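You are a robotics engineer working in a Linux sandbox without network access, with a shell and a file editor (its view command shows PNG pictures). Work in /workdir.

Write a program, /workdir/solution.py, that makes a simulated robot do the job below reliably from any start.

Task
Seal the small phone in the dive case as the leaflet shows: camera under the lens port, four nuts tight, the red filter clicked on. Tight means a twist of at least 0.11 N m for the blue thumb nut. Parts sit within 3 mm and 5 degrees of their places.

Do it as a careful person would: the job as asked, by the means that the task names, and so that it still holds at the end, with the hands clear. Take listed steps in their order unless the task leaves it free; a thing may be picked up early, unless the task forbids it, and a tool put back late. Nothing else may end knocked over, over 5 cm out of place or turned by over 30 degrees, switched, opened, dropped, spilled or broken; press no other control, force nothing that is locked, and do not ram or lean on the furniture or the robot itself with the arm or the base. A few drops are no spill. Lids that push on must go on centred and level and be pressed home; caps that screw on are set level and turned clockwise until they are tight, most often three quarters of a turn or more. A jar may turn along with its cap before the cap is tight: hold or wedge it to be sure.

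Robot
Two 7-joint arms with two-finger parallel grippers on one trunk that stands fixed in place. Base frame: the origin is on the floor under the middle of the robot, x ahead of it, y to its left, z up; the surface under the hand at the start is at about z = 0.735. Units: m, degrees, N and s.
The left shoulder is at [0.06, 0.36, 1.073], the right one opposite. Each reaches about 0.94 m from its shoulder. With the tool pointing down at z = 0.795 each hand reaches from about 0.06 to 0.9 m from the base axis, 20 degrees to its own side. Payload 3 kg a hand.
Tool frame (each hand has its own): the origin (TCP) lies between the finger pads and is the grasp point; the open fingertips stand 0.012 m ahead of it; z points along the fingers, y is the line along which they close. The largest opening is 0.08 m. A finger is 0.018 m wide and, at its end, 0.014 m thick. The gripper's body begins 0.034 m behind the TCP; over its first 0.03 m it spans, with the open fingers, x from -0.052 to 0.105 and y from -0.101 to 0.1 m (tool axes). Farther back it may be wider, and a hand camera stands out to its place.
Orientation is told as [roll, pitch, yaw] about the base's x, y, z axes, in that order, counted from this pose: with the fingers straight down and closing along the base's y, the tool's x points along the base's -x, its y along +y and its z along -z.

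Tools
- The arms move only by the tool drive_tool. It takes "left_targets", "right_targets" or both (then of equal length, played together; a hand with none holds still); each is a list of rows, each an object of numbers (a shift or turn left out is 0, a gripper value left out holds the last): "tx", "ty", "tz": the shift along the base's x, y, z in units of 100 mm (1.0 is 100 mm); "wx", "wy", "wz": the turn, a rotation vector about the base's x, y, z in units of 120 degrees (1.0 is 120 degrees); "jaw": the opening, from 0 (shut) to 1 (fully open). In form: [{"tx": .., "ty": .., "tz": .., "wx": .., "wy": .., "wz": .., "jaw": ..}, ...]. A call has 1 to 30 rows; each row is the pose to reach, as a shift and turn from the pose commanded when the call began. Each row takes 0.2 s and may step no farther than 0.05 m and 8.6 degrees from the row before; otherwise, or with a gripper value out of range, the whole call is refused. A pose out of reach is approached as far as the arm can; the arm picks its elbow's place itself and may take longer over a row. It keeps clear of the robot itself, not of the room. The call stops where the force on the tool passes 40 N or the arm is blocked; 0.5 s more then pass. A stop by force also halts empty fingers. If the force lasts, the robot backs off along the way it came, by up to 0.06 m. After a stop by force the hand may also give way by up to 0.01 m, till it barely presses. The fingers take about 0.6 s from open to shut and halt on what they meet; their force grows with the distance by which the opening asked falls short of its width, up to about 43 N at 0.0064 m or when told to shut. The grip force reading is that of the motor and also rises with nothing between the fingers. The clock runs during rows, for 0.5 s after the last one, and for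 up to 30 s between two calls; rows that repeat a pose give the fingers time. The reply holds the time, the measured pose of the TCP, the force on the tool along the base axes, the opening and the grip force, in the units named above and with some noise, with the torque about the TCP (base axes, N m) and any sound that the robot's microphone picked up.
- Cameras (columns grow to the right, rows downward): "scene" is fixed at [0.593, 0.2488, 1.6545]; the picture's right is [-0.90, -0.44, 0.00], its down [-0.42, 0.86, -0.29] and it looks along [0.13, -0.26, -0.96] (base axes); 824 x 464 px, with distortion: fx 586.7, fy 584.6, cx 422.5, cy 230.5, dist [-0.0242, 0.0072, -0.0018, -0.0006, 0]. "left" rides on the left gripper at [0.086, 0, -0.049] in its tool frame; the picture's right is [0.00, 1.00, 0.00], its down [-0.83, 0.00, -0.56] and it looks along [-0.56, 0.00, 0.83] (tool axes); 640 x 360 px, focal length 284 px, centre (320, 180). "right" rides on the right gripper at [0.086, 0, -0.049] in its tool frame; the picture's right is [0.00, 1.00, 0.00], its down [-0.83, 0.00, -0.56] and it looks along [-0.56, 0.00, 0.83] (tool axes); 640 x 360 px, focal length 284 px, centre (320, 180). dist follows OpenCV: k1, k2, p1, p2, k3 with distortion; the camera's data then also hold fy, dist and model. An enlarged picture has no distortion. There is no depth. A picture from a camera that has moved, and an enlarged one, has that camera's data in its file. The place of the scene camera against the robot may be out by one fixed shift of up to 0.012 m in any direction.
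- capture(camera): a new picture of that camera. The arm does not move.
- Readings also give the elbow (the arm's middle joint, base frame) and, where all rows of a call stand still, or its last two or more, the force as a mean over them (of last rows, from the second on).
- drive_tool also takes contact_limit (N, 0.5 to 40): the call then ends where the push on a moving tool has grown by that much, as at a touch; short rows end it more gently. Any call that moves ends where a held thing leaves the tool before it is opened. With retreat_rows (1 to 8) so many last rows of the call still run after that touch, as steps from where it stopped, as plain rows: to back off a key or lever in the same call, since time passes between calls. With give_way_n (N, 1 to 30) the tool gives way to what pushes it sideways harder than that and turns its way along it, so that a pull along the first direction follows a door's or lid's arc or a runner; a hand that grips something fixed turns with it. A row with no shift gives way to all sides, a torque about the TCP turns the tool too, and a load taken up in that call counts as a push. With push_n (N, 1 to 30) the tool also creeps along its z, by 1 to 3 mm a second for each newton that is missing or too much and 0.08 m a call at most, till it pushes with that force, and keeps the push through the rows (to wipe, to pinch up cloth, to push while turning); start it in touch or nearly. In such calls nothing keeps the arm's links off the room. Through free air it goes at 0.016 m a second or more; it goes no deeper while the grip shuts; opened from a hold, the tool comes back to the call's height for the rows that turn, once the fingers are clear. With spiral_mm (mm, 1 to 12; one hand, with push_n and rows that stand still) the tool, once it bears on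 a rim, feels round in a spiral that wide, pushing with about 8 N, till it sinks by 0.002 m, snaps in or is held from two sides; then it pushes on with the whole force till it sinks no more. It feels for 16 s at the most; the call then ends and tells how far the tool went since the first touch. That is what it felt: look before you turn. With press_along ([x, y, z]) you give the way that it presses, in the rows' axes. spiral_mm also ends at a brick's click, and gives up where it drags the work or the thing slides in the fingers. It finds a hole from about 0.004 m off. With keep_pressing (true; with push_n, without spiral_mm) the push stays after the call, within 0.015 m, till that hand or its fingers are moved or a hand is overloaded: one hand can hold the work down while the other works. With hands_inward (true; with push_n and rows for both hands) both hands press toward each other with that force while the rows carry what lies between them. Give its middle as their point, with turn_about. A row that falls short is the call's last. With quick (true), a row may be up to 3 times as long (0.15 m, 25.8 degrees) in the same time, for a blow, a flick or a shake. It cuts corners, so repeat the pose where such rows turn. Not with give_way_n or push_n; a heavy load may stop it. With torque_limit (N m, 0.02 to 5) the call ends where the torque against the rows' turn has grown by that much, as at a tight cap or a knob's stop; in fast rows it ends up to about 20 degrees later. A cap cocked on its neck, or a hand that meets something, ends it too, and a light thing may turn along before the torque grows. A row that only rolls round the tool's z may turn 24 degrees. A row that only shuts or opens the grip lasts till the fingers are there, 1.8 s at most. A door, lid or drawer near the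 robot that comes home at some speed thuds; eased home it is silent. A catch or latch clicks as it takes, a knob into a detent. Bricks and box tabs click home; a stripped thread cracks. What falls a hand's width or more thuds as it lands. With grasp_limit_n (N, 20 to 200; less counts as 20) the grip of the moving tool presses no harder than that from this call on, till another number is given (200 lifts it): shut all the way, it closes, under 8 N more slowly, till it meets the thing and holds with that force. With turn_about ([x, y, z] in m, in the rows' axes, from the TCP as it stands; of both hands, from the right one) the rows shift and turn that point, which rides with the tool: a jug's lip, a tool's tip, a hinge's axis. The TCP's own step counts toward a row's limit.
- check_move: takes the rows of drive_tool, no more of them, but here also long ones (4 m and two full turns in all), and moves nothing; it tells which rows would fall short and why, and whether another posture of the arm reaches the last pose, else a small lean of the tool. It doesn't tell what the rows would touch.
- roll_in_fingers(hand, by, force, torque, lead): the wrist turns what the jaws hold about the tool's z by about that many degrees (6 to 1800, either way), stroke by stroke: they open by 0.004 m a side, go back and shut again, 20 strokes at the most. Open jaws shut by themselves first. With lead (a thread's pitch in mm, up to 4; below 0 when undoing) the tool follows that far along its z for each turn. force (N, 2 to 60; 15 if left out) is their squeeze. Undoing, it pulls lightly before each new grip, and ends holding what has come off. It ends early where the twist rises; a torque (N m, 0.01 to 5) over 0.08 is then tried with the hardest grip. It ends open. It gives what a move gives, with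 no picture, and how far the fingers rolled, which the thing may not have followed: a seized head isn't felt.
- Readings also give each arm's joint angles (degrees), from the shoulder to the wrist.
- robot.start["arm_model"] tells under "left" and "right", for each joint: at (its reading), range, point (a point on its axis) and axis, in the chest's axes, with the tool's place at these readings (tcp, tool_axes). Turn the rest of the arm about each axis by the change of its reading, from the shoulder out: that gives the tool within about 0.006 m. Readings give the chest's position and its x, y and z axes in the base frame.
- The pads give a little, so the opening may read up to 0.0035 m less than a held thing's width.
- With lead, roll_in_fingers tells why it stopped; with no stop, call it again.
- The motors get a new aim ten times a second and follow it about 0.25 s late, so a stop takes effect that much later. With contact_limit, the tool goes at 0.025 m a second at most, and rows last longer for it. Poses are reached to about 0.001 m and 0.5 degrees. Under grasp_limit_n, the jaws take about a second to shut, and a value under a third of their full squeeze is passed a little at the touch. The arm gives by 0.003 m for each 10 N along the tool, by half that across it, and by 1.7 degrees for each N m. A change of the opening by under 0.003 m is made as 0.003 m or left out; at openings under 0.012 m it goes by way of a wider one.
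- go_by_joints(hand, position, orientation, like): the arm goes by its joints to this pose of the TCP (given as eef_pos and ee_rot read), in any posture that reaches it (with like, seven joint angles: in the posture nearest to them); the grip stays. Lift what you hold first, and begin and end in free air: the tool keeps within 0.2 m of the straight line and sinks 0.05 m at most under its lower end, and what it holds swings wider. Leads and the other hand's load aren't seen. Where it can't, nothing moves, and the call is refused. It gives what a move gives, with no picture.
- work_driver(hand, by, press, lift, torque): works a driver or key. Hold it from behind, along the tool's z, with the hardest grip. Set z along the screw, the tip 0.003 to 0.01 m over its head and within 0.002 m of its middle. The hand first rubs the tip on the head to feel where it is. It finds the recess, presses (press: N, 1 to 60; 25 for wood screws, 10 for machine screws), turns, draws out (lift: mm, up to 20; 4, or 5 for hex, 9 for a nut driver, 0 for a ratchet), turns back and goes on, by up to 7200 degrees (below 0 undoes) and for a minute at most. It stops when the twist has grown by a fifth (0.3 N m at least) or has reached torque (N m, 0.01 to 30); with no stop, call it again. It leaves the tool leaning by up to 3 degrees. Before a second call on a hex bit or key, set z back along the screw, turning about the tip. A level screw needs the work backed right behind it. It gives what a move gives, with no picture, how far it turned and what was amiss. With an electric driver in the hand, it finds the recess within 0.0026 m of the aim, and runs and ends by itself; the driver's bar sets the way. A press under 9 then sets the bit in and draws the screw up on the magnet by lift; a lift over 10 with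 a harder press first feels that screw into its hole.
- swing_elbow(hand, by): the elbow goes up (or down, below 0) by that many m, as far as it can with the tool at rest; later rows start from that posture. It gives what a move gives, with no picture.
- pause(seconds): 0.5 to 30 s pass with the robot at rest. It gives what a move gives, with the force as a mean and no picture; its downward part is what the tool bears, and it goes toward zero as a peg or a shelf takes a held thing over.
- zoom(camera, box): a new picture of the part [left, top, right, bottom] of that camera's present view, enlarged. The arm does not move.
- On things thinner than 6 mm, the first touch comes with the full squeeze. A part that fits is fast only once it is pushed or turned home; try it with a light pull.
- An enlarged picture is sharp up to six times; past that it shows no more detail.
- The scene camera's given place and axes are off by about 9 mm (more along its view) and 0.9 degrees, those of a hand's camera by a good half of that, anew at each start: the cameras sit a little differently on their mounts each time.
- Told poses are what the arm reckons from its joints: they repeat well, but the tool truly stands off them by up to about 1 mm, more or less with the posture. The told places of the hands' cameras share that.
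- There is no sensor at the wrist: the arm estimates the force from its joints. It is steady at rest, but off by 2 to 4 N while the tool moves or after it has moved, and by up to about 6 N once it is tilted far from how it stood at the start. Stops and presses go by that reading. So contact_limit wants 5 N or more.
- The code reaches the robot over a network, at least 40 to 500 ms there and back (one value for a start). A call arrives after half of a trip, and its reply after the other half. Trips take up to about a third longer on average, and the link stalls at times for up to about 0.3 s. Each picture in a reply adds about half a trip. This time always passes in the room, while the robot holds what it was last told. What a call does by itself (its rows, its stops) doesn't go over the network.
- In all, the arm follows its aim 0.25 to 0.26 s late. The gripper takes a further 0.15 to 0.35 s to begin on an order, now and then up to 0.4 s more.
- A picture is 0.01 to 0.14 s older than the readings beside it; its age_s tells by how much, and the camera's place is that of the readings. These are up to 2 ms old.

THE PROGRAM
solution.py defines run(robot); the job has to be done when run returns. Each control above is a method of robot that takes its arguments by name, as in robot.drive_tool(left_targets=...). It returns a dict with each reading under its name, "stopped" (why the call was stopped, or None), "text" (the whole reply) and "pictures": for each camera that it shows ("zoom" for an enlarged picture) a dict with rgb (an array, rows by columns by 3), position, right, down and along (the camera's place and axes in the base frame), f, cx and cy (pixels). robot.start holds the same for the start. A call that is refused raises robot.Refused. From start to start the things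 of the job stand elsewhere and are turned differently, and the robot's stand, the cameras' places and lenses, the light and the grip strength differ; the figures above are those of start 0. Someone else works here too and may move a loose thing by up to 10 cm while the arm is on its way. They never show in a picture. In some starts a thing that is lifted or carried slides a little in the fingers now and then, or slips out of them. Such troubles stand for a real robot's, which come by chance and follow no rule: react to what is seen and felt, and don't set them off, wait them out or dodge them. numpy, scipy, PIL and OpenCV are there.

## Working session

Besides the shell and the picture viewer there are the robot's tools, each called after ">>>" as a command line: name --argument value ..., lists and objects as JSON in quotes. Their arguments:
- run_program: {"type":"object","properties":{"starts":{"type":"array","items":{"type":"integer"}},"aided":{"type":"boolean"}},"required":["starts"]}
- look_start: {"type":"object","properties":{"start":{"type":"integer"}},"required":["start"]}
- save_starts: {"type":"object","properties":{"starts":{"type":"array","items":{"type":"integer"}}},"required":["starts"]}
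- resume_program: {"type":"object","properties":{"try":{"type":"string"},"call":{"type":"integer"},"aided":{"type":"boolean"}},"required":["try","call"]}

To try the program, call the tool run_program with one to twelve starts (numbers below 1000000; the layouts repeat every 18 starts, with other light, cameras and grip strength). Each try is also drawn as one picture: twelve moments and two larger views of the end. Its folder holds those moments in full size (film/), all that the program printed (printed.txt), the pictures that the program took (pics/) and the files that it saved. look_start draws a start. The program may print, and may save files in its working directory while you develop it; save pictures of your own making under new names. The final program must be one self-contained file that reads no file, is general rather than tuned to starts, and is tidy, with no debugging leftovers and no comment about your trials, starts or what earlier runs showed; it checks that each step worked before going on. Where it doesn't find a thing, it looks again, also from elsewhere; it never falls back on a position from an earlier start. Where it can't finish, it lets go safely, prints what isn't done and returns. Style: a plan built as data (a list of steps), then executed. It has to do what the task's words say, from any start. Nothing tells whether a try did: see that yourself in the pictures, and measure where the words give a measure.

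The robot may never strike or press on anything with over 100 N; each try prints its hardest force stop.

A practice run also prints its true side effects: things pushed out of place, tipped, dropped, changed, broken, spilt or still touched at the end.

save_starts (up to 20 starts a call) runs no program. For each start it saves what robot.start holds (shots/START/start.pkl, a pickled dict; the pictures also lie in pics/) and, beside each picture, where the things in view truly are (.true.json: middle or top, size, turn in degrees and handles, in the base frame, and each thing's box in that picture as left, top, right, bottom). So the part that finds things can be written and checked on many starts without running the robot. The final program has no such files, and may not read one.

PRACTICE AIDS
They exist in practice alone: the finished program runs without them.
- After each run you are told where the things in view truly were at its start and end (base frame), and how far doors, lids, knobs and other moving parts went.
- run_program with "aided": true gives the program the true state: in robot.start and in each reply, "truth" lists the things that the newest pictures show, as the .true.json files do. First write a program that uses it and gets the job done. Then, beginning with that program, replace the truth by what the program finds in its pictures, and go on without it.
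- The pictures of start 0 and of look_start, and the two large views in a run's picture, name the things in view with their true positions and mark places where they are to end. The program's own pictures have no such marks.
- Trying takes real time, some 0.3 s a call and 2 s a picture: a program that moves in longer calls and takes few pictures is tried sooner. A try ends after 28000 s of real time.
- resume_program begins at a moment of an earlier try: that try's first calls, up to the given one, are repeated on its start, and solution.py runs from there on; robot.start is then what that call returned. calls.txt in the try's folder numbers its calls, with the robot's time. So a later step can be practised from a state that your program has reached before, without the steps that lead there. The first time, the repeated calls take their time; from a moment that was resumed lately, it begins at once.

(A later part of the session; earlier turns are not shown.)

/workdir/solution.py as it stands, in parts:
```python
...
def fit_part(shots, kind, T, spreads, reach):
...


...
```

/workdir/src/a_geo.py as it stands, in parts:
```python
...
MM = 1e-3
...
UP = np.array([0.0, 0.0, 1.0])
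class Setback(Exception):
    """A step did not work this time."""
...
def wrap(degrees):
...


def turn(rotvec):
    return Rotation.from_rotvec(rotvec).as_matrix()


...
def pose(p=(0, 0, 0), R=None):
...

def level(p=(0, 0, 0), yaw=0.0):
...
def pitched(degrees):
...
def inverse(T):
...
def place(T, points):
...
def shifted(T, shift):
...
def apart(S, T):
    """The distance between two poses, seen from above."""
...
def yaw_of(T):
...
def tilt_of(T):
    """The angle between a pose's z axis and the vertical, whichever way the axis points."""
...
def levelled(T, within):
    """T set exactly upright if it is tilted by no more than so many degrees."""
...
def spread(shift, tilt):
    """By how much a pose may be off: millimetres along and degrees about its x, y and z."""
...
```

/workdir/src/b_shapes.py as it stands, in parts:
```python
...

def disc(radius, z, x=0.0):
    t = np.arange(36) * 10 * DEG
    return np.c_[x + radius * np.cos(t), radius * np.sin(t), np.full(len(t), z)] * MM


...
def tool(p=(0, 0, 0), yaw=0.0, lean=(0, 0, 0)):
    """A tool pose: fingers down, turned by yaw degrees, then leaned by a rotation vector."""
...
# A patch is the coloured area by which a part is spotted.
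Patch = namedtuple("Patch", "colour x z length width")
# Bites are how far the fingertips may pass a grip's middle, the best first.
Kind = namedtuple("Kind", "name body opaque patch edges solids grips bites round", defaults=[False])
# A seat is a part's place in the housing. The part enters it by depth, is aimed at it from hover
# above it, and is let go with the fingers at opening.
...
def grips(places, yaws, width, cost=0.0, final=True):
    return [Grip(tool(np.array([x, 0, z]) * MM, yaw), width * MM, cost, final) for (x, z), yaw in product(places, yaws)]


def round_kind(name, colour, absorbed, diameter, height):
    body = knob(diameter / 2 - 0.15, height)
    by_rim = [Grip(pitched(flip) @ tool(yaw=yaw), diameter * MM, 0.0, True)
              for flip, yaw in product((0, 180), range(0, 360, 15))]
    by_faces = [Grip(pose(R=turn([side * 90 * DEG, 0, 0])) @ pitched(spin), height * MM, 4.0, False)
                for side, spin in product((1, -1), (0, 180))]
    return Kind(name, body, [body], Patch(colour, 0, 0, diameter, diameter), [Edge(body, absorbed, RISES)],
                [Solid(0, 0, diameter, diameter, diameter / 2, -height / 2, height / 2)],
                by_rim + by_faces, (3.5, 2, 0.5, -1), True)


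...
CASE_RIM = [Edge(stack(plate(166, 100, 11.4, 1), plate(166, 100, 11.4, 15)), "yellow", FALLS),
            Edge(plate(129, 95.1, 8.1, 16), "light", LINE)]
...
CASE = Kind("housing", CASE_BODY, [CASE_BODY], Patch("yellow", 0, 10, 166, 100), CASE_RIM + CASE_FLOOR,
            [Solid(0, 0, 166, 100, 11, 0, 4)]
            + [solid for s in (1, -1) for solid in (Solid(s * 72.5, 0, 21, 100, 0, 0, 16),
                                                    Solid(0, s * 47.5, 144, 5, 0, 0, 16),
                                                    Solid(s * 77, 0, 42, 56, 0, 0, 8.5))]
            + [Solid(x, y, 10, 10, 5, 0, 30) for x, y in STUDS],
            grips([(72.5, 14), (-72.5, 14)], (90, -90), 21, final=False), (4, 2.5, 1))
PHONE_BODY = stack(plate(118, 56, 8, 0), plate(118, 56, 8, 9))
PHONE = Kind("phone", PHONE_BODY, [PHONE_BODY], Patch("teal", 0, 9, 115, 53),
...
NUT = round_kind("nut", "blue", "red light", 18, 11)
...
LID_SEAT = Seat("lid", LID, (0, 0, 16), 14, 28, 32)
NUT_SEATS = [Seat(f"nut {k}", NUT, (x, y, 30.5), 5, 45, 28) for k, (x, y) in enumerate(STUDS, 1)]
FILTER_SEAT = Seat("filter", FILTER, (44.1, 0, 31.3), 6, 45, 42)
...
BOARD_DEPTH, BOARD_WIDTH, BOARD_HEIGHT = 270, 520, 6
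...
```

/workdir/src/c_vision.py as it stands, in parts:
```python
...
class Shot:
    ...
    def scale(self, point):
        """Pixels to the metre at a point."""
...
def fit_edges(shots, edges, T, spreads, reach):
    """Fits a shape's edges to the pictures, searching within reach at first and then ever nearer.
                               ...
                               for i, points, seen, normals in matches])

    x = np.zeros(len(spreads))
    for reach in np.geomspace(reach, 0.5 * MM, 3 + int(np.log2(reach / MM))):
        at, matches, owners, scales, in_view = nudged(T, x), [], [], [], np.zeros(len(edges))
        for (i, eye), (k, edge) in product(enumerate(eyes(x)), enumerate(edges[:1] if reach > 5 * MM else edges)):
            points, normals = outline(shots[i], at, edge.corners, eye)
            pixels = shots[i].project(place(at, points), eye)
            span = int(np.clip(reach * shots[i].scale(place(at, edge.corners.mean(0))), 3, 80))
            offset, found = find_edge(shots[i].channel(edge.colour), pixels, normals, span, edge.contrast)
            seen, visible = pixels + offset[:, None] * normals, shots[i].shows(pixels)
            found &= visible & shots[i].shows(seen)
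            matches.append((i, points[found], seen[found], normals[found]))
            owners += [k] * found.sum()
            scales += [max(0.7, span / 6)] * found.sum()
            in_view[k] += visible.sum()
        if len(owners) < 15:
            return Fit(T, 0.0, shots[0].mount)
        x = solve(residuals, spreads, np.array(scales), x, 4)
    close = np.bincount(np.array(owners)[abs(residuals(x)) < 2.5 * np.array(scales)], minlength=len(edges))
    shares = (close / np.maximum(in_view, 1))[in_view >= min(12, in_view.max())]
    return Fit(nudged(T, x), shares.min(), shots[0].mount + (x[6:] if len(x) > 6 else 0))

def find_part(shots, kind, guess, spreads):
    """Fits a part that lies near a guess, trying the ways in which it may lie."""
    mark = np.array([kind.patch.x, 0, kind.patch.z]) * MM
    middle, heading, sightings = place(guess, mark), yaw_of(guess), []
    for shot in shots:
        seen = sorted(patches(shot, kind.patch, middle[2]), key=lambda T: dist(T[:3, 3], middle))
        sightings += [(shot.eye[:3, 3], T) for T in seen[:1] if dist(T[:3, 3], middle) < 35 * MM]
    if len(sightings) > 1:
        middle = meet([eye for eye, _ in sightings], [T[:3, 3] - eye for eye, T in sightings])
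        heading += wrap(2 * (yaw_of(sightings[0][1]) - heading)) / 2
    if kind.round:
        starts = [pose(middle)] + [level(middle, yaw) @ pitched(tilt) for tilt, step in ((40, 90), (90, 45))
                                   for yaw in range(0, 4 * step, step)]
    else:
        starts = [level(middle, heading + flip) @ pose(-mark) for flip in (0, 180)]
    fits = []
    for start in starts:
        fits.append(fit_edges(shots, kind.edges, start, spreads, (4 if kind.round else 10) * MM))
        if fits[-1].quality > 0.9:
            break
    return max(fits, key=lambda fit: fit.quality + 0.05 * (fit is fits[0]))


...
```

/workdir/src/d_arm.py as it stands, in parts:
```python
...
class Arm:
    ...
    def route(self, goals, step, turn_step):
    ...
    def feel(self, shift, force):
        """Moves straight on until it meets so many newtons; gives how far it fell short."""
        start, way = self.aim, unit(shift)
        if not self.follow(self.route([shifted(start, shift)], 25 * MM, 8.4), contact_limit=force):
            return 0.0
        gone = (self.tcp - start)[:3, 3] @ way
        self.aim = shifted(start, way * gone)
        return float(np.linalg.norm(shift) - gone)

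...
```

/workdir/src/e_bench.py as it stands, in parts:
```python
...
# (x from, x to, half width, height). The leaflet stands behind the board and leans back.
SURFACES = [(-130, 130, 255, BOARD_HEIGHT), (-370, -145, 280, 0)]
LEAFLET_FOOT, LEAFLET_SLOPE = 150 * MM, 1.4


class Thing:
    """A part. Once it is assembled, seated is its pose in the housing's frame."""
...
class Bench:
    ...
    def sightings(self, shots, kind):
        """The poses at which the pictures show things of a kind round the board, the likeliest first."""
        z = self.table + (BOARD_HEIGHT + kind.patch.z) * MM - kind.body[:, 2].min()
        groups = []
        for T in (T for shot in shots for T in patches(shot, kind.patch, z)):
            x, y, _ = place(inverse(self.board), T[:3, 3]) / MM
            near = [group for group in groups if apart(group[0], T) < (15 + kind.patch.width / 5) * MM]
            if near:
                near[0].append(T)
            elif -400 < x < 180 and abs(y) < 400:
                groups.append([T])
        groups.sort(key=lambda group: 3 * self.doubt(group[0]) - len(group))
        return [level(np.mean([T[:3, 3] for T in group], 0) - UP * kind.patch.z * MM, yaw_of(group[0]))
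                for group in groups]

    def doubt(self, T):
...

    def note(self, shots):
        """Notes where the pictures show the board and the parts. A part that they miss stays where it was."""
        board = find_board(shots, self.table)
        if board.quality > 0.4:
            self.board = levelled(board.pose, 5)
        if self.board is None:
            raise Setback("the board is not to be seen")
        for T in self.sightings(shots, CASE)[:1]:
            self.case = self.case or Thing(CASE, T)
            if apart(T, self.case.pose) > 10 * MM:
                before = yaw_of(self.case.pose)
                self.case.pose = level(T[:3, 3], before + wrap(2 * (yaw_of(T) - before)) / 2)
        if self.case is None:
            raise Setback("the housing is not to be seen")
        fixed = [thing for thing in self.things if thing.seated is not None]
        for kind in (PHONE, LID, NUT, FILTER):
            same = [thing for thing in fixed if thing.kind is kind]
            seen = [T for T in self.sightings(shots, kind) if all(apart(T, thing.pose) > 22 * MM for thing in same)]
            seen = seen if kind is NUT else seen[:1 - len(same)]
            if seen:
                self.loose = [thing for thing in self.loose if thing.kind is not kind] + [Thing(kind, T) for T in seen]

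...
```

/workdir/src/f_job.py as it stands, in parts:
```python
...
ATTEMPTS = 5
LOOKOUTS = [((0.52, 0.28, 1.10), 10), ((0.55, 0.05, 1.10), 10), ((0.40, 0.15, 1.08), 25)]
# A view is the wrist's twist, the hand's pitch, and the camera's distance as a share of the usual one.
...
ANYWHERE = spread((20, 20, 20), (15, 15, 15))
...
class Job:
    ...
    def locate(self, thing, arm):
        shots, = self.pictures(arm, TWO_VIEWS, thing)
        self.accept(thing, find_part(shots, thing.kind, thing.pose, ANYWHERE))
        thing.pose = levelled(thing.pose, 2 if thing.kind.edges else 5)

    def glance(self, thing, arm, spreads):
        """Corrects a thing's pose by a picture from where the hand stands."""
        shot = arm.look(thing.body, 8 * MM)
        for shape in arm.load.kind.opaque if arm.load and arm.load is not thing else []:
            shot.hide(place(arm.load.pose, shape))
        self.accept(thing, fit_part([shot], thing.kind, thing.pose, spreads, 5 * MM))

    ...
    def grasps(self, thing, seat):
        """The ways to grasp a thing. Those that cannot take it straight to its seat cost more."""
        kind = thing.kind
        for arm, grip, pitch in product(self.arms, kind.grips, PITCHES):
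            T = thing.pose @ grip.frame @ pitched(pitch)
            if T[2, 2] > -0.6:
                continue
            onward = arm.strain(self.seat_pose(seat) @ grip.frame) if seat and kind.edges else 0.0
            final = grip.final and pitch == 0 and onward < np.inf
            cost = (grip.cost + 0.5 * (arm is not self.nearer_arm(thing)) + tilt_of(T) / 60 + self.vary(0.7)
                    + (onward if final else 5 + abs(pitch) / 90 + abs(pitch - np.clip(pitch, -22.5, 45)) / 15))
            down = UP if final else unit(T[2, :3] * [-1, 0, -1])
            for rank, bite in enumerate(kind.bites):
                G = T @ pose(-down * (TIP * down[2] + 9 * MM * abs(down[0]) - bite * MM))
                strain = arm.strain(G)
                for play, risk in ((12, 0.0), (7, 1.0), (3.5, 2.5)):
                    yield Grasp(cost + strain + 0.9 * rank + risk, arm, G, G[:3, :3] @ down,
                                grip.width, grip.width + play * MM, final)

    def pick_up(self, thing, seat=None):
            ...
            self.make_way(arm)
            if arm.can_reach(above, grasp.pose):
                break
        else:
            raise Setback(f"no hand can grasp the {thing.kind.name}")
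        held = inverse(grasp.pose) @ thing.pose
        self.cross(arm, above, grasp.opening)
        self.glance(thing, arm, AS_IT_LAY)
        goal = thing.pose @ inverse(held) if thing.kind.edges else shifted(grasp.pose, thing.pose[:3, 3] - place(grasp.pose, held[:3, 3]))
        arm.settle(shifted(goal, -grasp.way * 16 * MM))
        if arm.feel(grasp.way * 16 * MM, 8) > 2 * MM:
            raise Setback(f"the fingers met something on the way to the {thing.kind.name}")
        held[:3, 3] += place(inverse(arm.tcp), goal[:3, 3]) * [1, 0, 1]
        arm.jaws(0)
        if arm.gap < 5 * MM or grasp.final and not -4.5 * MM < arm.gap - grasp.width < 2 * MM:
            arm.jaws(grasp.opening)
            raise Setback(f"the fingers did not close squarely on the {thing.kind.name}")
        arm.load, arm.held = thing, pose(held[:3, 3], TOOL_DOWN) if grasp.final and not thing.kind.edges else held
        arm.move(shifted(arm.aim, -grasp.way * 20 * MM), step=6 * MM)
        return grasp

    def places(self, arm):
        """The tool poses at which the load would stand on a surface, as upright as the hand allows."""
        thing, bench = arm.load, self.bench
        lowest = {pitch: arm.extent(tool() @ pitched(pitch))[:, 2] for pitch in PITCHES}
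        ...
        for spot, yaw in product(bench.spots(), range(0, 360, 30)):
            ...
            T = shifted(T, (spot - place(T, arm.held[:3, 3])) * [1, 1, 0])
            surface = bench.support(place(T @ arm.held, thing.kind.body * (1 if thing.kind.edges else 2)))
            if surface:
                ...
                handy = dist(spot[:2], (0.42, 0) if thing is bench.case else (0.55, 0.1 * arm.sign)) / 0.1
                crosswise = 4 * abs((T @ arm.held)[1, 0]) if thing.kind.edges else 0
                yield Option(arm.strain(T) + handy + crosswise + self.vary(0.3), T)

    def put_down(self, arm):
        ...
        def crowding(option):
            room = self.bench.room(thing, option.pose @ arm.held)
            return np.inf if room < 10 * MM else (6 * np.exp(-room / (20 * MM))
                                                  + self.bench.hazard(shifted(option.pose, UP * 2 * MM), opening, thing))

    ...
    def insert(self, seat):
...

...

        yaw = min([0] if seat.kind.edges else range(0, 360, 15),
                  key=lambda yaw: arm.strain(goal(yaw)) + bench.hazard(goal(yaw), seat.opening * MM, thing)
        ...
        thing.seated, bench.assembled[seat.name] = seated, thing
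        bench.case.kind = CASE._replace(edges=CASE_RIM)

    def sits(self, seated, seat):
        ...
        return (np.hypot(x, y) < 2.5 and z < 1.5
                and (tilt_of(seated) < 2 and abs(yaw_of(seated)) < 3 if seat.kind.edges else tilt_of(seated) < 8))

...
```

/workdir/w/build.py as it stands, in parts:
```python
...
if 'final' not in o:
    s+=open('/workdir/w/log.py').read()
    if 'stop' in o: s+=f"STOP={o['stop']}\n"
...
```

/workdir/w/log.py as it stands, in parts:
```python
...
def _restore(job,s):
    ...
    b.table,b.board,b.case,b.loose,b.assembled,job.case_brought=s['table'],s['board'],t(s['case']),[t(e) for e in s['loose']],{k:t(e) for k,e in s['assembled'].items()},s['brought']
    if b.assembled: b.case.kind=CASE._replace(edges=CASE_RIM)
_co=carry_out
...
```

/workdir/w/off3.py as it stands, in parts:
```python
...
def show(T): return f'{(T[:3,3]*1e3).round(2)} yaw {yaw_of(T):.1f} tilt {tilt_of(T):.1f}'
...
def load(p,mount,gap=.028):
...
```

View /workdir/w/v.png

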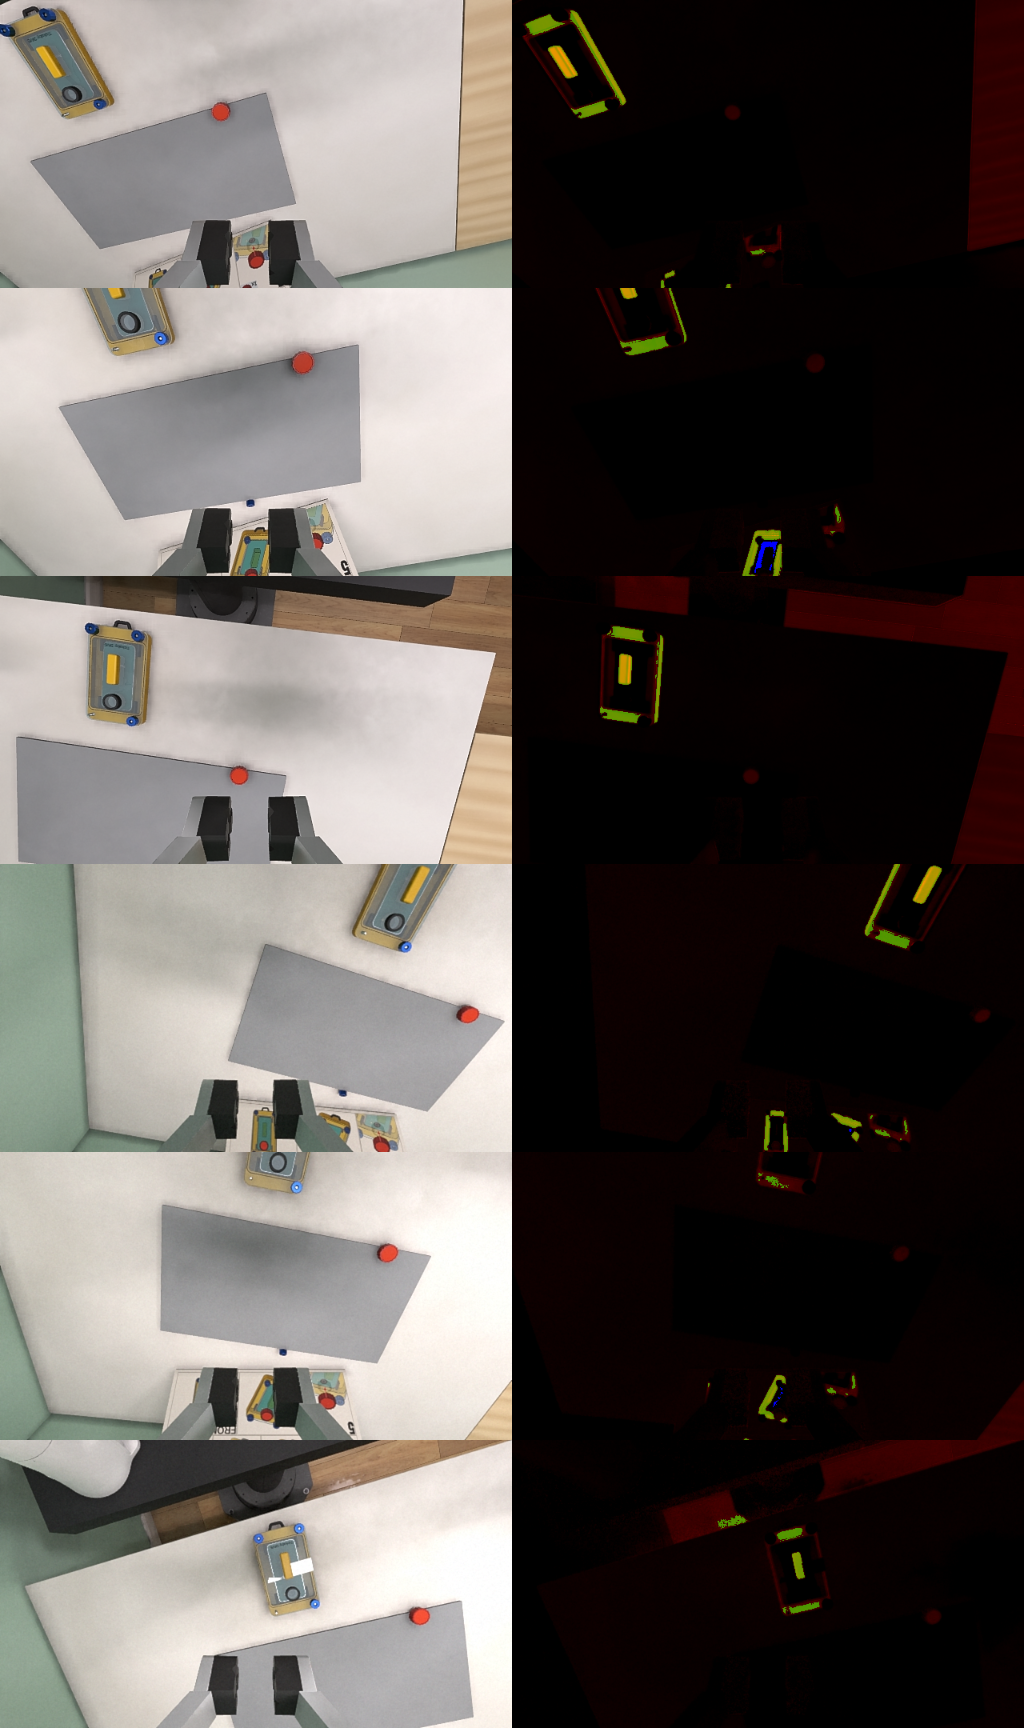

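```bash
cd /workdir; python - <<'E'
import re
def sub(f,a,b,n=1):
    s=open(f).read(); assert s.count(a)>=1,(f,a); 
    if n==1: assert s.count(a)==1,(f,a,s.count(a))
    open(f,'w').write(s.replace(a,b))
J='src/f_job.py';B='src/e_bench.py';S='src/b_shapes.py';V='src/c_vision.py';A='src/d_arm.py'
sub(J,'levelled(thing.pose, 2 if thing.kind.edges else 5)','levelled(thing.pose, 8 if thing.kind.round else 2)')
sub(J,'fit_part([shot], thing.kind, thing.pose, spreads, 5 * MM)','fit_edges([shot], thing.kind.edges, thing.pose, spreads, 5 * MM)')
sub(J,'if seat and kind.edges else 0.0','if seat and not kind.round else 0.0')
sub(J,'''        goal = thing.pose @ inverse(held) if thing.kind.edges else shifted(grasp.pose, thing.pose[:3, 3] - place(grasp.pose, held[:3, 3]))
''','''        goal = (shifted(grasp.pose, thing.pose[:3, 3] - place(grasp.pose, held[:3, 3])) if thing.kind.round
                else thing.pose @ inverse(held))
''')
sub(J,'if grasp.final and not thing.kind.edges else held','if grasp.final and thing.kind.round else held')
sub(J,'(1 if thing.kind.edges else 2)','(2 if thing.kind.round else 1)')
sub(J,'crosswise = 4 * abs((T @ arm.held)[1, 0]) if thing.kind.edges else 0','crosswise = 0 if thing.kind.round else 4 * abs((T @ arm.held)[1, 0])')
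sub(J,'[0] if seat.kind.edges else range(0, 360, 15)','range(0, 360, 15) if seat.kind.round else [0]')
sub(J,'(tilt_of(seated) < 2 and abs(yaw_of(seated)) < 3 if seat.kind.edges else tilt_of(seated) < 8)','(tilt_of(seated) < 10 if seat.kind.round else tilt_of(seated) < 2 and abs(yaw_of(seated)) < 3)')
sub(J,'LOOKOUTS = [((0.52, 0.28, 1.10), 10), ((0.55, 0.05, 1.10), 10), ((0.40, 0.15, 1.08), 25)]','LOOKOUTS = [((0.55, 0.28, 1.08), 0), ((0.60, 0.05, 1.05), -5), ((0.42, 0.10, 1.08), 20)]')
sub(J,'(6 * np.exp(-room / (20 * MM))','(3 * np.exp(-room / (15 * MM))')
sub(J,'''        bench.case.kind = CASE._replace(edges=CASE_RIM)
''','''        bench.case.kind = CLOSED_CASE if "lid" in bench.assembled else FILLED_CASE
''')
sub(S,'(x, y, 30.5), 5, 45, 28)','(x, y, 31.2), 4.5, 45, 28)')
sub(S,'PHONE_BODY = stack','''FILLED_CASE = CASE._replace(edges=CASE_RIM)
CLOSED_CASE = FILLED_CASE._replace(patch=Patch("yellow", -12, 29, 50, 16))
PHONE_BODY = stack''')
sub(B,'(-370, -145, 280, 0)','(-355, -142, 280, 0)')
sub(A,'self.route([shifted(start, shift)], 25 * MM, 8.4)','self.route([shifted(start, shift)], 1.5 * MM, 8.4)')
sub(B,'''        return [level(np.mean([T[:3, 3] for T in group], 0) - UP * kind.patch.z * MM, yaw_of(group[0]))
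                for group in groups]
''','''        return [level(np.mean([T[:3, 3] for T in group], 0), yaw_of(group[0])) @ pose(-kind.patch.middle)
                for group in groups]
''')
sub(S,'''Patch = namedtuple("Patch", "colour x z length width")
''','''Patch = namedtuple("Patch", "colour middle length width")
''')
s=open(S).read()
s=re.sub(r'Patch\((colour|"\w+"), (-?\d+), (\d+),',r'Patch(\1, at(\2, \3),',s)
s=s.replace('def disc(radius','def at(x, z):\n    return np.array([x, 0, z]) * MM\n\n\ndef disc(radius').replace('tool(np.array([x, 0, z]) * MM, yaw)','tool(at(x, z), yaw)')
open(S,'w').write(s)
sub(B,'(BOARD_HEIGHT + kind.patch.z) * MM - kind.body','BOARD_HEIGHT * MM + kind.patch.middle[2] - kind.body')
sub(V,'mark = np.array([kind.patch.x, 0, kind.patch.z]) * MM','mark = kind.patch.middle')
sub(B,'''        for T in self.sightings(shots, CASE)[:1]:
            self.case = self.case or Thing(CASE, T)
            if apart(T, self.case.pose) > 10 * MM:
                before = yaw_of(self.case.pose)
                self.case.pose = level(T[:3, 3], before + wrap(2 * (yaw_of(T) - before)) / 2)
        if self.case is None:
            raise Setback("the housing is not to be seen")
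''','''        self.spot_case(shots)
''')
sub(B,'''    def note(self, shots):''','''    def spot_case(self, shots):
        """Keeps the housing's pose unless the pictures show it better elsewhere."""
        seen = self.sightings(shots, self.case.kind if self.case else CASE)[:4]
        if self.case is None:
            if not seen:
                raise Setback("the housing is not to be seen")
            self.case = Thing(CASE, seen[0])
        case, mark = self.case, self.case.kind.patch.middle
        guesses = [case.pose] + [level(place(T, mark), nearest_heading(yaw_of(T), yaw_of(case.pose))) @ pose(-mark)
                                 for T in seen]
        case.pose = max(guesses, key=lambda T: fit_edges(shots, CASE_RIM, T, ROUGHLY, 8 * MM).quality
                        + 0.15 * (T is case.pose) - 0.3 * self.doubt(T))

    def note(self, shots):''')
sub(B,'LEAFLET_FOOT, LEAFLET_SLOPE = 150 * MM, 1.4\n','LEAFLET_FOOT, LEAFLET_SLOPE = 150 * MM, 1.4\nROUGHLY = spread((4, 4, 4), (0.2, 0.2, 3))\n')
sub('src/a_geo.py','def turn(rotvec):','''def nearest_heading(heading, to):
    """Of a heading and its opposite, the one nearer to another."""
    return to + wrap(2 * (heading - to)) / 2


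def turn(rotvec):''')
sub(V,'heading += wrap(2 * (yaw_of(sightings[0][1]) - heading)) / 2','heading = nearest_heading(yaw_of(sightings[0][1]), heading)')
sub('w/log.py','if b.assembled: b.case.kind=CASE._replace(edges=CASE_RIM)',"if b.assembled: b.case.kind=CLOSED_CASE if 'lid' in b.assembled else FILLED_CASE")
E
grep -n "Patch(" src/*.py; grep -n "\.edges" src/f_job.py; python w/t3.py
```

```text
src/b_shapes.py:87:    return Kind(name, body, [body], Patch(colour, at(0, 0), diameter, diameter), [Edge(body, absorbed, RISES)],
src/b_shapes.py:98:CASE = Kind("housing", CASE_BODY, [CASE_BODY], Patch("yellow", at(0, 10), 166, 100), CASE_RIM + CASE_FLOOR,
src/b_shapes.py:106:CLOSED_CASE = FILLED_CASE._replace(patch=Patch("yellow", at(-12, 29), 50, 16))
src/b_shapes.py:108:PHONE = Kind("phone", PHONE_BODY, [PHONE_BODY], Patch("teal", at(0, 9), 115, 53),
src/b_shapes.py:115:LID = Kind("lid", stack(plate(166, 100, 11, 0), plate(166, 100, 11, 5)), [HANDLE, PORT], Patch("yellow", at(-12, 13), 50, 16),
111:        self.accept(thing, fit_edges([shot], thing.kind.edges, thing.pose, spreads, 5 * MM))
[363.63 -66.25 734.09] yaw -3.5 tilt 0.2 0.9016393442622951
(242, 245) [511.28  31.95 746.17] yaw 19.3 tilt 2.2 0.9
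(310, 313) [531.92  71.94 746.35] yaw 10.7 tilt 4.5 0.79
(265, 270) [442.07 -20.25 765.86] yaw 4.6 tilt 7.0 0.7
(301, 305) [442.7  -26.04 760.93] yaw 17.0 tilt 2.4 0.81
(333, 337) [291.74 -94.16 766.36] yaw -1.7 tilt 1.6 0.84
(367, 371) [288.76 -96.73 760.93] yaw 22.1 tilt 1.6 0.85
(439, 443) [291.53 -27.71 760.82] yaw 20.5 tilt 3.1 0.82
(477, 481) [291.4  -28.2  760.97] yaw 93.0 tilt 2.5 0.86
257 [443.53 -19.56 810.33] yaw -150.3 tilt 0.8 0.72 [-0.04109773 -0.94358498  7.72886533]
325 [292.   -93.99 810.8 ] yaw -33.9 tilt 1.1 0.74 [-0.60118251 -0.70560909  7.93088005]
390 [293.39 -21.13 810.66] yaw -34.1 tilt 2.3 0.77 [-0.72750313 -0.56289123  7.82769532]
249 [510.75  31.94 746.3 ] yaw -122.0 tilt 0.0 0.7 [-0.51268693 -0.72703949 43.5402976 ]
```

```bash
cd /workdir; python - <<'E'
def sub(f,a,b,n=1):
    s=open(f).read(); assert s.count(a)==1,(f,a,s.count(a)); open(f,'w').write(s.replace(a,b))
V='src/c_vision.py'
sub(V,'''            span = int(np.clip(reach * shots[i].scale(place(at, edge.corners.mean(0))), 3, 80))
''','''            scale = shots[i].scale(place(at, edge.corners.mean(0)))
            span = int(np.clip(reach * scale, 3, 80))
''')
sub(V,'scales += [max(0.7, span / 6)] * found.sum()','scales += [max(0.7, span / 6, 0.18 * MM * scale)] * found.sum()')
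E
cat > w/t5.py <<'E'
exec(open('/workdir/w/off3.py').read())
import time
d='/workdir/runs/021_start7/'; st=pickle.load(open(d+'state12.pkl','rb')); ML,MR=st['mount']
_fe=fit_edges
def fit_edges(*a):
    f=_fe(*a); print(f'({f.quality:.2f} {tilt_of(f.pose):.0f})',end=' '); return f._replace(quality=f.quality*.5)
for ns,m,p in (((242,245),ML,(511.2,31.9,746.3)),((310,313),ML,(531.9,72,746.6)),((265,270),ML,(442.2,-20,766.3)),((301,305),MR,(442.8,-25.6,760.9)),((333,337),ML,(291.7,-94.4,766.4)),((367,371),MR,(288.8,-96.8,761.1)),((439,443),MR,(291.6,-27.3,761)),((477,481),MR,(291.2,-27.9,761.5))):
    S=[load(d+f'pics/{n}',m) for n in ns]; t=time.time()
    f=find_part(S,NUT,pose(np.array(p)*MM+[.003,-.002,.002]),ANYWHERE); print('\n',ns,show(f.pose),round(f.quality,2),time.time()-t)
E
python w/t5.py
```

```text
(0.97 2) (0.82 14) (0.79 57) (0.97 3) (0.98 0) (0.55 86) (0.49 77) (0.77 66) (0.75 66) 
 (242, 245) [511.27  31.93 746.21] yaw 21.1 tilt 1.9 0.49 0.13956403732299805
(0.91 4) (0.88 10) (0.73 54) (0.57 25) (0.87 4) (0.47 85) (0.50 81) (0.68 66) (0.73 68) 
 (310, 313) [531.91  71.96 746.4 ] yaw 9.5 tilt 4.2 0.46 0.14250969886779785
(0.86 7) (0.71 18) (0.52 30) (0.88 8) (0.84 4) (0.48 78) (0.63 77) (0.52 67) (0.74 68) 
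 (265, 270) [442.08 -20.24 765.86] yaw 5.0 tilt 7.0 0.43 0.14801669120788574
(0.94 3) (0.79 20) (0.91 3) (0.97 5) (0.59 45) (0.51 84) (0.68 68) (0.58 68) (0.63 72) 
 (301, 305) [442.69 -26.03 760.93] yaw 19.2 tilt 2.7 0.47 0.14777803421020508
(0.96 2) (0.50 40) (0.73 45) (0.96 3) (0.94 1) (0.56 76) (0.81 58) (0.72 65) (0.59 81) 
 (333, 337) [291.73 -94.17 766.39] yaw 4.4 tilt 2.4 0.48 0.14437270164489746
(0.96 2) (0.76 18) (0.95 2) (0.95 3) (0.70 53) (0.53 84) (0.59 70) (0.73 66) (0.78 63) 
 (367, 371) [288.74 -96.73 760.91] yaw 23.7 tilt 1.7 0.48 0.1363518238067627
(0.95 3) (0.58 41) (0.96 3) (0.94 3) (0.72 59) (0.50 89) (0.60 71) (0.70 69) (0.72 63) 
 (439, 443) [291.55 -27.73 760.87] yaw 22.2 tilt 3.0 0.48 0.12225866317749023
(0.96 4) (0.67 33) (0.95 2) (0.44 45) (0.70 58) (0.51 88) (0.57 75) (0.75 69) (0.75 73) 
 (477, 481) [291.4  -28.16 760.9 ] yaw -19.4 tilt 4.3 0.48 0.1251997947692871
```

```bash
cd /workdir; python - <<'E'
def sub(f,a,b,n=1):
    s=open(f).read(); assert s.count(a)==1,(f,a,s.count(a)); open(f,'w').write(s.replace(a,b))
V='src/c_vision.py';S='src/b_shapes.py'
sub(V,'''    if kind.round:
        starts = [pose(middle)] + [level(middle, yaw) @ pitched(tilt) for tilt, step in ((40, 90), (90, 45))
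                                   for yaw in range(0, 4 * step, step)]
    else:
        starts = [level(middle, heading + flip) @ pose(-mark) for flip in (0, 180)]
    fits = []
    for start in starts:
        fits.append(fit_edges(shots, kind.edges, start, spreads, (4 if kind.round else 10) * MM))
        if fits[-1].quality > 0.9:
            break
    return max(fits, key=lambda fit: fit.quality + 0.05 * (fit is fits[0]))
''','''    fits = [fit_edges(shots, kind.edges, level(middle, heading) @ lie @ pose(-mark), spreads,
                      (4 if kind.round else 10) * MM) for lie in kind.lies]
    return max(fits, key=lambda fit: fit.quality + 0.03 * (fit is fits[0]))
''')
sub(S,'''# Bites are how far the fingertips may pass a grip's middle, the best first.
Kind = namedtuple("Kind", "name body opaque patch edges solids grips bites round", defaults=[False])
''','''# Bites are how far the fingertips may pass a grip's middle, the best first. Lies are the turns
# that a part's patch does not tell apart.
Kind = namedtuple("Kind", "name body opaque patch edges solids grips bites lies round",
                  defaults=[[level(), level(yaw=180)], False])
''')
sub(S,'''by_rim + by_faces, (3.5, 2, 0.5, -1), True)''','''by_rim + by_faces, (3.5, 2, 0.5, -1), lies, True)''')
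sub(S,'''    return Kind(name, body, [body]''','''    lies = [level()] + [level(yaw=yaw) @ pitched(tilt) for tilt, step in ((30, 60), (90, 30))
                        for yaw in range(0, 6 * step, step)]
    return Kind(name, body, [body]''')
sub(S,'FILLED_CASE = CASE._replace(edges=CASE_RIM)','FILLED_CASE = CASE._replace(edges=CASE_RIM, lies=[level()])')
E
python w/t5.py | tail -4; python w/build.py
```

```text
(0.96 3) (0.76 18) (0.94 2) (0.93 2) (0.96 2) (0.90 6) (0.83 17) (0.49 87) (0.63 78) (0.74 63) (0.71 69) (0.70 65) (0.73 65) 
 (439, 443) [291.58 -27.76 760.94] yaw 21.5 tilt 2.5 0.48 0.16802072525024414
(0.97 3) (0.97 2) (0.98 2) (0.96 3) (0.97 5) (0.91 6) (0.95 3) (0.56 75) (0.72 69) (0.61 70) (0.71 70) (0.49 85) (0.59 81) 
 (477, 481) [291.41 -28.15 760.86] yaw 19.2 tilt 2.5 0.49 0.16633224487304688
```

>>> run_program --starts '[3,0,1]'

```text
start 3: the program ran to its end; ended at 1949 s after 798 calls; force stops 0; side effects: none; picture: runs/022_start3/film.png
truly, at the start (base frame, m): dive housing middle [0.647, -0.095, 0.756], turned -90.0 degrees; small teal phone middle [0.606, 0.024, 0.745], turned -64.0 degrees; clear housing lid middle [0.685, -0.292, 0.75], turned 144.0 degrees; blue thumb nut middle [0.579, 0.148, 0.746], turned 17.0 degrees; blue thumb nut middle [0.571, 0.104, 0.746], turned -84.0 degrees; blue thumb nut middle [0.635, 0.16, 0.746], turned 147.0 degrees; blue thumb nut middle [0.774, 0.015, 0.746], turned 173.0 degrees; red lens filter middle [0.737, 0.14, 0.747], turned 40.0 degrees; dive case board middle [0.64, -0.095, 0.738], turned -90.0 degrees
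truly, at the end (base frame, m): dive housing middle [0.396, -0.01, 0.75], turned -97.0 degrees; small teal phone middle [0.404, -0.01, 0.743], turned -97.0 degrees; clear housing lid middle [0.404, -0.011, 0.76], turned -97.0 degrees; blue thumb nut middle [0.326, -0.039, 0.761], turned -10.0 degrees; blue thumb nut middle [0.481, 0.017, 0.761], turned -162.0 degrees; blue thumb nut middle [0.336, 0.036, 0.761], turned 92.0 degrees; blue thumb nut middle [0.471, -0.058, 0.761], turned 83.0 degrees; red lens filter middle [0.448, -0.016, 0.764], turned -138.0 degrees
lled: 10.0', 'strokes: 2', 'stopped: the twist at the wrist rose to the torque asked for']
[ 1833.4 c735 p190]    roll_in_fingers ['fingers rolled: 10.0', 'strokes: 2', 'stopped: the twist at the wrist rose to the torque asked for']
[ 1847.6 c737 p190]    roll_in_fingers ['fingers rolled: 11.0', 'strokes: 2', 'stopped: the twist at the wrist rose to the torque asked for']
[ 1862.0 c739 p190]    roll_in_fingers ['fingers rolled: 11.0', 'strokes: 2', 'stopped: the twist at the wrist rose to the torque asked for']
[ 1869.8 c744 p190] == 17 set the filter on the port  (real 822 s, table 734.9)
[ 1882.3 c752 p192]   fit filter q 0.82 [736.9 139.4 747.9] yaw 81.6 tilt 1.1 | d [-0.3 -0.5  0.5] 
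[ 1885.4 c756 p193]   fit filter q 0.79 [736.7 139.5 747.9] yaw 83.1 tilt 0.0 | d [-0.1  0.1 -0. ] 
[ 1889.9 c758 p193]    feel left 16.0 short 0.0 F [ 2.2 -1.1  1.5] gap 0.0473
[ 1893.5 c760 p193]   grasp filter left cost 0.0 final True lean 0 yaw -8 stretch 0.633 open 47 gap 34.3 grip 26.9 held [0.2 0.  8.7] 0
[ 1901.1 c764 p194]   fit filter q 0.88 [445.5 -15.7 810.5] yaw 173.6 tilt 0.5 | d [-1.3 -0.4 -0.2] 
[ 1901.1 c765 p195]   fit housing q 0.83 [402.9 -11.4 735.5] yaw -7.1 tilt 0.1 | d [ 0.7 -0.4  0.9] 
[ 1906.6 c768 p195]    feel left 12.0 short 7.1 F [1.6 0.8 0.4] gap 0.0341
[ 1908.6 c769 p195]    press 8 {} moved [-0.7 -0.4 -5.5] 
[ 1919.0 c779 p199]   fit housing q 0.86 [403.4 -12.  735.3] yaw -7.2 tilt 0.4 | d [ 0.5 -0.6 -0.2] 
[ 1919.0 c779 p199]   fit filter q 0.73 [447.3 -17.2 766.1] yaw 59.1 tilt 2.4 | d [ 0.2 -0.7 -0.7] 
[ 1919.0 c779 p199]   measured filter [44.3  0.4 30.8] yaw 66.3 tilt 2.4
[ 1919.0 c779 p199] == 18 click the filter on  (real 843 s, table 734.9)
[ 1926.4 c782 p200]   fit housing q 0.83 [402.4 -10.4 733.8] yaw -7.4 tilt 0.2 | d [-0.9  1.5 -1.5] 
[ 1931.6 c785 p200]    feel right 10.0 short 5.8 F [0.2 0.6 1.1] gap 0.0
[ 1933.6 c786 p200]    press 15 {} moved [ 0.9  0.1 -0.9] 
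[ 1935.7 c787 p200]    drive_tool ['heard: snap']
[ 1935.7 c787 p200]    press 20 {} moved [-0.3 -0.3 -0.7] snap
[ 1944.0 c796 p204]   fit housing q 0.78 [402.7 -10.3 734. ] yaw -7.3 tilt 0.1 | d [0.3 0.1 0.2] 
[ 1944.0 c796 p204]   fit filter q 0.80 [447.  -16.1 763.2] yaw 151.0 tilt 0.8 | d [ 0.6 -0.2 -1.4] 
[ 1944.0 c796 p204]   measured filter [44.6 -0.  29.2] yaw 158.4 tilt 0.8
[ 1944.0 c796 p204] == 19 draw the hands back  (real 853 s, table 734.9)
Done: the phone is sealed in, four nuts are tight and the filter is clicked on.
[ 1949.1 c798 p204] end real 854 s

start 0: the program ran to its end; ended at 1978 s after 764 calls; force stops 0; side effects: none; picture: runs/022_start0/film.png
truly, at the start (base frame, m): dive housing middle [0.741, 0.0, 0.756], turned -93.0 degrees; small teal phone middle [0.696, 0.119, 0.745], turned 85.0 degrees; clear housing lid middle [0.71, -0.15, 0.75], turned -92.0 degrees; blue thumb nut middle [0.664, 0.269, 0.745], turned 28.0 degrees; blue thumb nut middle [0.691, 0.229, 0.746], turned 174.0 degrees; blue thumb nut middle [0.611, 0.237, 0.746], turned -15.0 degrees; blue thumb nut middle [0.862, 0.109, 0.746], turned 175.0 degrees; red lens filter middle [0.617, -0.009, 0.747], turned -2.0 degrees; dive case board middle [0.734, 0.0, 0.738], turned -93.0 degrees
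truly, at the end (base frame, m): dive housing middle [0.455, 0.016, 0.75], turned -93.0 degrees; small teal phone middle [0.462, 0.015, 0.743], turned -93.0 degrees; clear housing lid middle [0.462, 0.015, 0.76], turned -93.0 degrees; blue thumb nut middle [0.391, 0.057, 0.761], turned -83.0 degrees; blue thumb nut middle [0.387, -0.019, 0.761], turned -178.0 degrees; blue thumb nut middle [0.537, 0.05, 0.761], turned 152.0 degrees; blue thumb nut middle [0.533, -0.026, 0.761], turned -59.0 degrees; red lens filter middle [0.617, -0.009, 0.747], turned -2.0 degrees
ousing q 0.81 [461.5  15.6 735.8] yaw -3.2 tilt 0.3 | d [-2.9 -1.8  1. ] 
[ 1811.0 c680 p173]   fit housing q 0.75 [461.4  15.1 735.7] yaw -3.2 tilt 0.2 | d [-0.  -0.4 -0.1] 
[ 1821.1 c684 p174]   fit housing q 0.63 [464.6  17.6 734.8] yaw -4.3 tilt 0.6 | d [ 3.2  2.4 -0.9] 
[ 1826.4 c686 p174]    feel right 14.0 short 0.0 F [-1.2  0.8  4.3] gap 0.0278
[ 1831.1 c688 p174]    drive_tool ['left hand out of reach, approached as far as the arm can: row 4 (row 4: the arm would meet the other arm; short by 0.024 m and 0.0']
Setback at 'tighten nuts 3 and 4': the left arm stopped: out of reach
[ 1861.0 c705 p180]   board q 0.65
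[ 1861.0 c705 p180]   board [732.3  -1.3 734.4] yaw -2.8 tilt 0.0 | housing [465.  18.]; phone [465.  17.]; lid [465.  17.]; nut [541.  50.]; nut [389. -14.]; nut [395.  61.]; nut [535. -26.]; nut [550.  73.]; filter [619.  -9.]
[ 1875.4 c713 p182]   fit housing q 0.83 [461.9  15.4 735.3] yaw -3.3 tilt 0.5 | d [-2.7 -2.1  0.5] 
[ 1877.8 c715 p183]   fit housing q 0.76 [461.6  15.  735.9] yaw -3.2 tilt 0.2 | d [-0.3 -0.4  0.7] 
[ 1887.5 c719 p184]   fit housing q 0.62 [464.5  17.4 734.8] yaw -4.3 tilt 0.6 | d [ 2.9  2.4 -1.1] 
[ 1894.2 c722 p184]    feel right 14.0 short 0.0 F [-2.6 -1.2  3.2] gap 0.0278
[ 1898.7 c724 p184]    drive_tool ['left hand out of reach, approached as far as the arm can: row 4 (row 4: the arm would meet the other arm; short by 0.028 m and 0.0']
Setback at 'tighten nuts 3 and 4': the left arm stopped: out of reach
[ 1928.3 c741 p190]   board q 0.65
[ 1928.3 c741 p190]   board [732.6  -1.4 734.4] yaw -2.9 tilt 0.0 | housing [464.  17.]; phone [464.  17.]; lid [465.  17.]; nut [541.  50.]; nut [389. -15.]; nut [395.  61.]; nut [535. -26.]; nut [553.  75.]; filter [620.  -8.]
[ 1943.7 c749 p192]   fit housing q 0.82 [461.6  15.3 735. ] yaw -3.3 tilt 0.2 | d [-2.9 -2.1  0.2] 
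[ 1946.0 c751 p193]   fit housing q 0.75 [461.5  14.9 735.8] yaw -3.2 tilt 0.2 | d [-0.  -0.4  0.7] 
[ 1955.8 c755 p194]   fit housing q 0.63 [464.7  17.5 734.8] yaw -4.3 tilt 0.6 | d [ 3.1  2.6 -0.9] 
[ 1962.5 c758 p194]    feel right 14.0 short 0.0 F [-1.5 -1.7  2.5] gap 0.0278
[ 1967.0 c760 p194]    drive_tool ['left hand out of reach, approached as far as the arm can: row 4 (row 4: the arm would meet the other arm; short by 0.035 m and 0.0']
Setback at 'tighten nuts 3 and 4': the left arm stopped: out of reach
Not done: tighten nuts 3 and 4; set the filter on the port; click the filter on; draw the hands back
[ 1977.8 c764 p194] end real 820 s

start 1: the program ran to its end; ended at 1176 s after 538 calls; force stops 0; side effects: none; picture: runs/022_start1/film.png
truly, at the start (base frame, m): dive housing middle [0.749, -0.046, 0.756], turned -89.0 degrees; small teal phone middle [0.764, 0.064, 0.745], turned -75.0 degrees; clear housing lid middle [0.755, -0.268, 0.75], turned -167.0 degrees; blue thumb nut middle [0.691, 0.165, 0.746], turned -104.0 degrees; blue thumb nut middle [0.803, 0.214, 0.746], turned -12.0 degrees; blue thumb nut middle [0.61, 0.018, 0.746], turned 9.0 degrees; blue thumb nut middle [0.888, 0.056, 0.743], turned 82.0 degrees; red lens filter middle [0.642, 0.218, 0.746], turned -156.0 degrees; dive case board middle [0.741, -0.046, 0.738], turned -89.0 degrees
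truly, at the end (base frame, m): dive housing middle [0.459, -0.056, 0.75], turned -91.0 degrees; small teal phone middle [0.466, -0.056, 0.743], turned -91.0 degrees; clear housing lid middle [0.466, -0.056, 0.76], turned -92.0 degrees; blue thumb nut middle [0.393, -0.092, 0.761], turned -97.0 degrees; blue thumb nut middle [0.394, -0.016, 0.761], turned -9.0 degrees; blue thumb nut middle [0.54, -0.02, 0.761], turned 10.0 degrees; blue thumb nut middle [0.888, 0.056, 0.743], turned 82.0 degrees; red lens filter middle [0.642, 0.218, 0.746], turned -156.0 degrees
 1134.2 c509 p141]    check: left hand would fall short: row 5, 6, 7, 8 (row 5: joint 1, 2 at its end (1 is at the shoulder); short by 0.004 m and 9.0 degrees; another posture of the arm reaches the last pose)
[ 1134.2 c510 p141]    check: left hand would fall short: row 5, 6, 7, 8 (row 5: joint 1, 2 at its end (1 is at the shoulder); short by 0.003 m and 6.0 degrees; another posture of the arm reaches the last pose)
[ 1134.2 c511 p141]    check: left hand would fall short: row 5, 6, 7, 8 (row 5: joint 1, 2 at its end (1 is at the shoulder); short by 0.008 m and 23.0 degrees; another posture of the arm reaches the last pose)
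[ 1134.2 c512 p141]    check: left hand would fall short: row 5, 6, 7, 8 (row 5: joint 1, 2 at its end (1 is at the shoulder); short by 0.004 m and 9.0 degrees; another posture of the arm reaches the last pose)
[ 1134.2 c513 p141]    check: left hand would fall short: row 5, 6, 7, 8 (row 5: joint 1, 2 at its end (1 is at the shoulder); short by 0.003 m and 6.0 degrees; another posture of the arm reaches the last pose)
[ 1134.2 c514 p141]    check: left hand would fall short: row 5, 6, 7, 8 (row 5: joint 1, 2 at its end (1 is at the shoulder); short by 0.008 m and 23.0 degrees; another posture of the arm reaches the last pose)
Setback at 'set nut 4 on its stud': no hand can grasp the nut
[ 1160.9 c529 p147]   board q 0.97
[ 1160.9 c529 p147]   board [740.9 -46.1 734.9] yaw 0.7 tilt 0.0 | housing [466. -55.]; phone [467. -55.]; lid [466. -55.]; nut [540. -19.]; nut [392. -91.]; nut [394. -15.]; nut [885.  56.]; filter [641. 217.]
[ 1170.2 c535 p149]   fit housing q 0.80 [466.3 -54.9 734. ] yaw -1.6 tilt 0.1 | d [ 0.   0.1 -0.1] 
[ 1174.0 c536 p149]    drive_tool ['stopped in row 8 (right hand): the arm was blocked (forearm on something outside); the commanded pose is now the measured one']
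Setback at 'set nut 4 on its stud': the right arm stopped: stopped in row 8 (right hand): the arm was blocked (forearm on something outside); the commanded pose is now the measured one
[ 1176.3 c538 p149]    drive_tool ['stopped in row 3 (right hand): the arm was blocked; the commanded pose is now the measured one']
The hands are not clear: the right arm stopped: stopped in row 3 (right hand): the arm was blocked; the commanded pose is now the measured one
Not done: set nut 4 on its stud; screw nut 4 down; tighten nuts 1 and 2; tighten nuts 3 and 4; set the filter on the port; click the filter on; draw the hands back
[ 1176.3 c538 p149] end real 525 s
```

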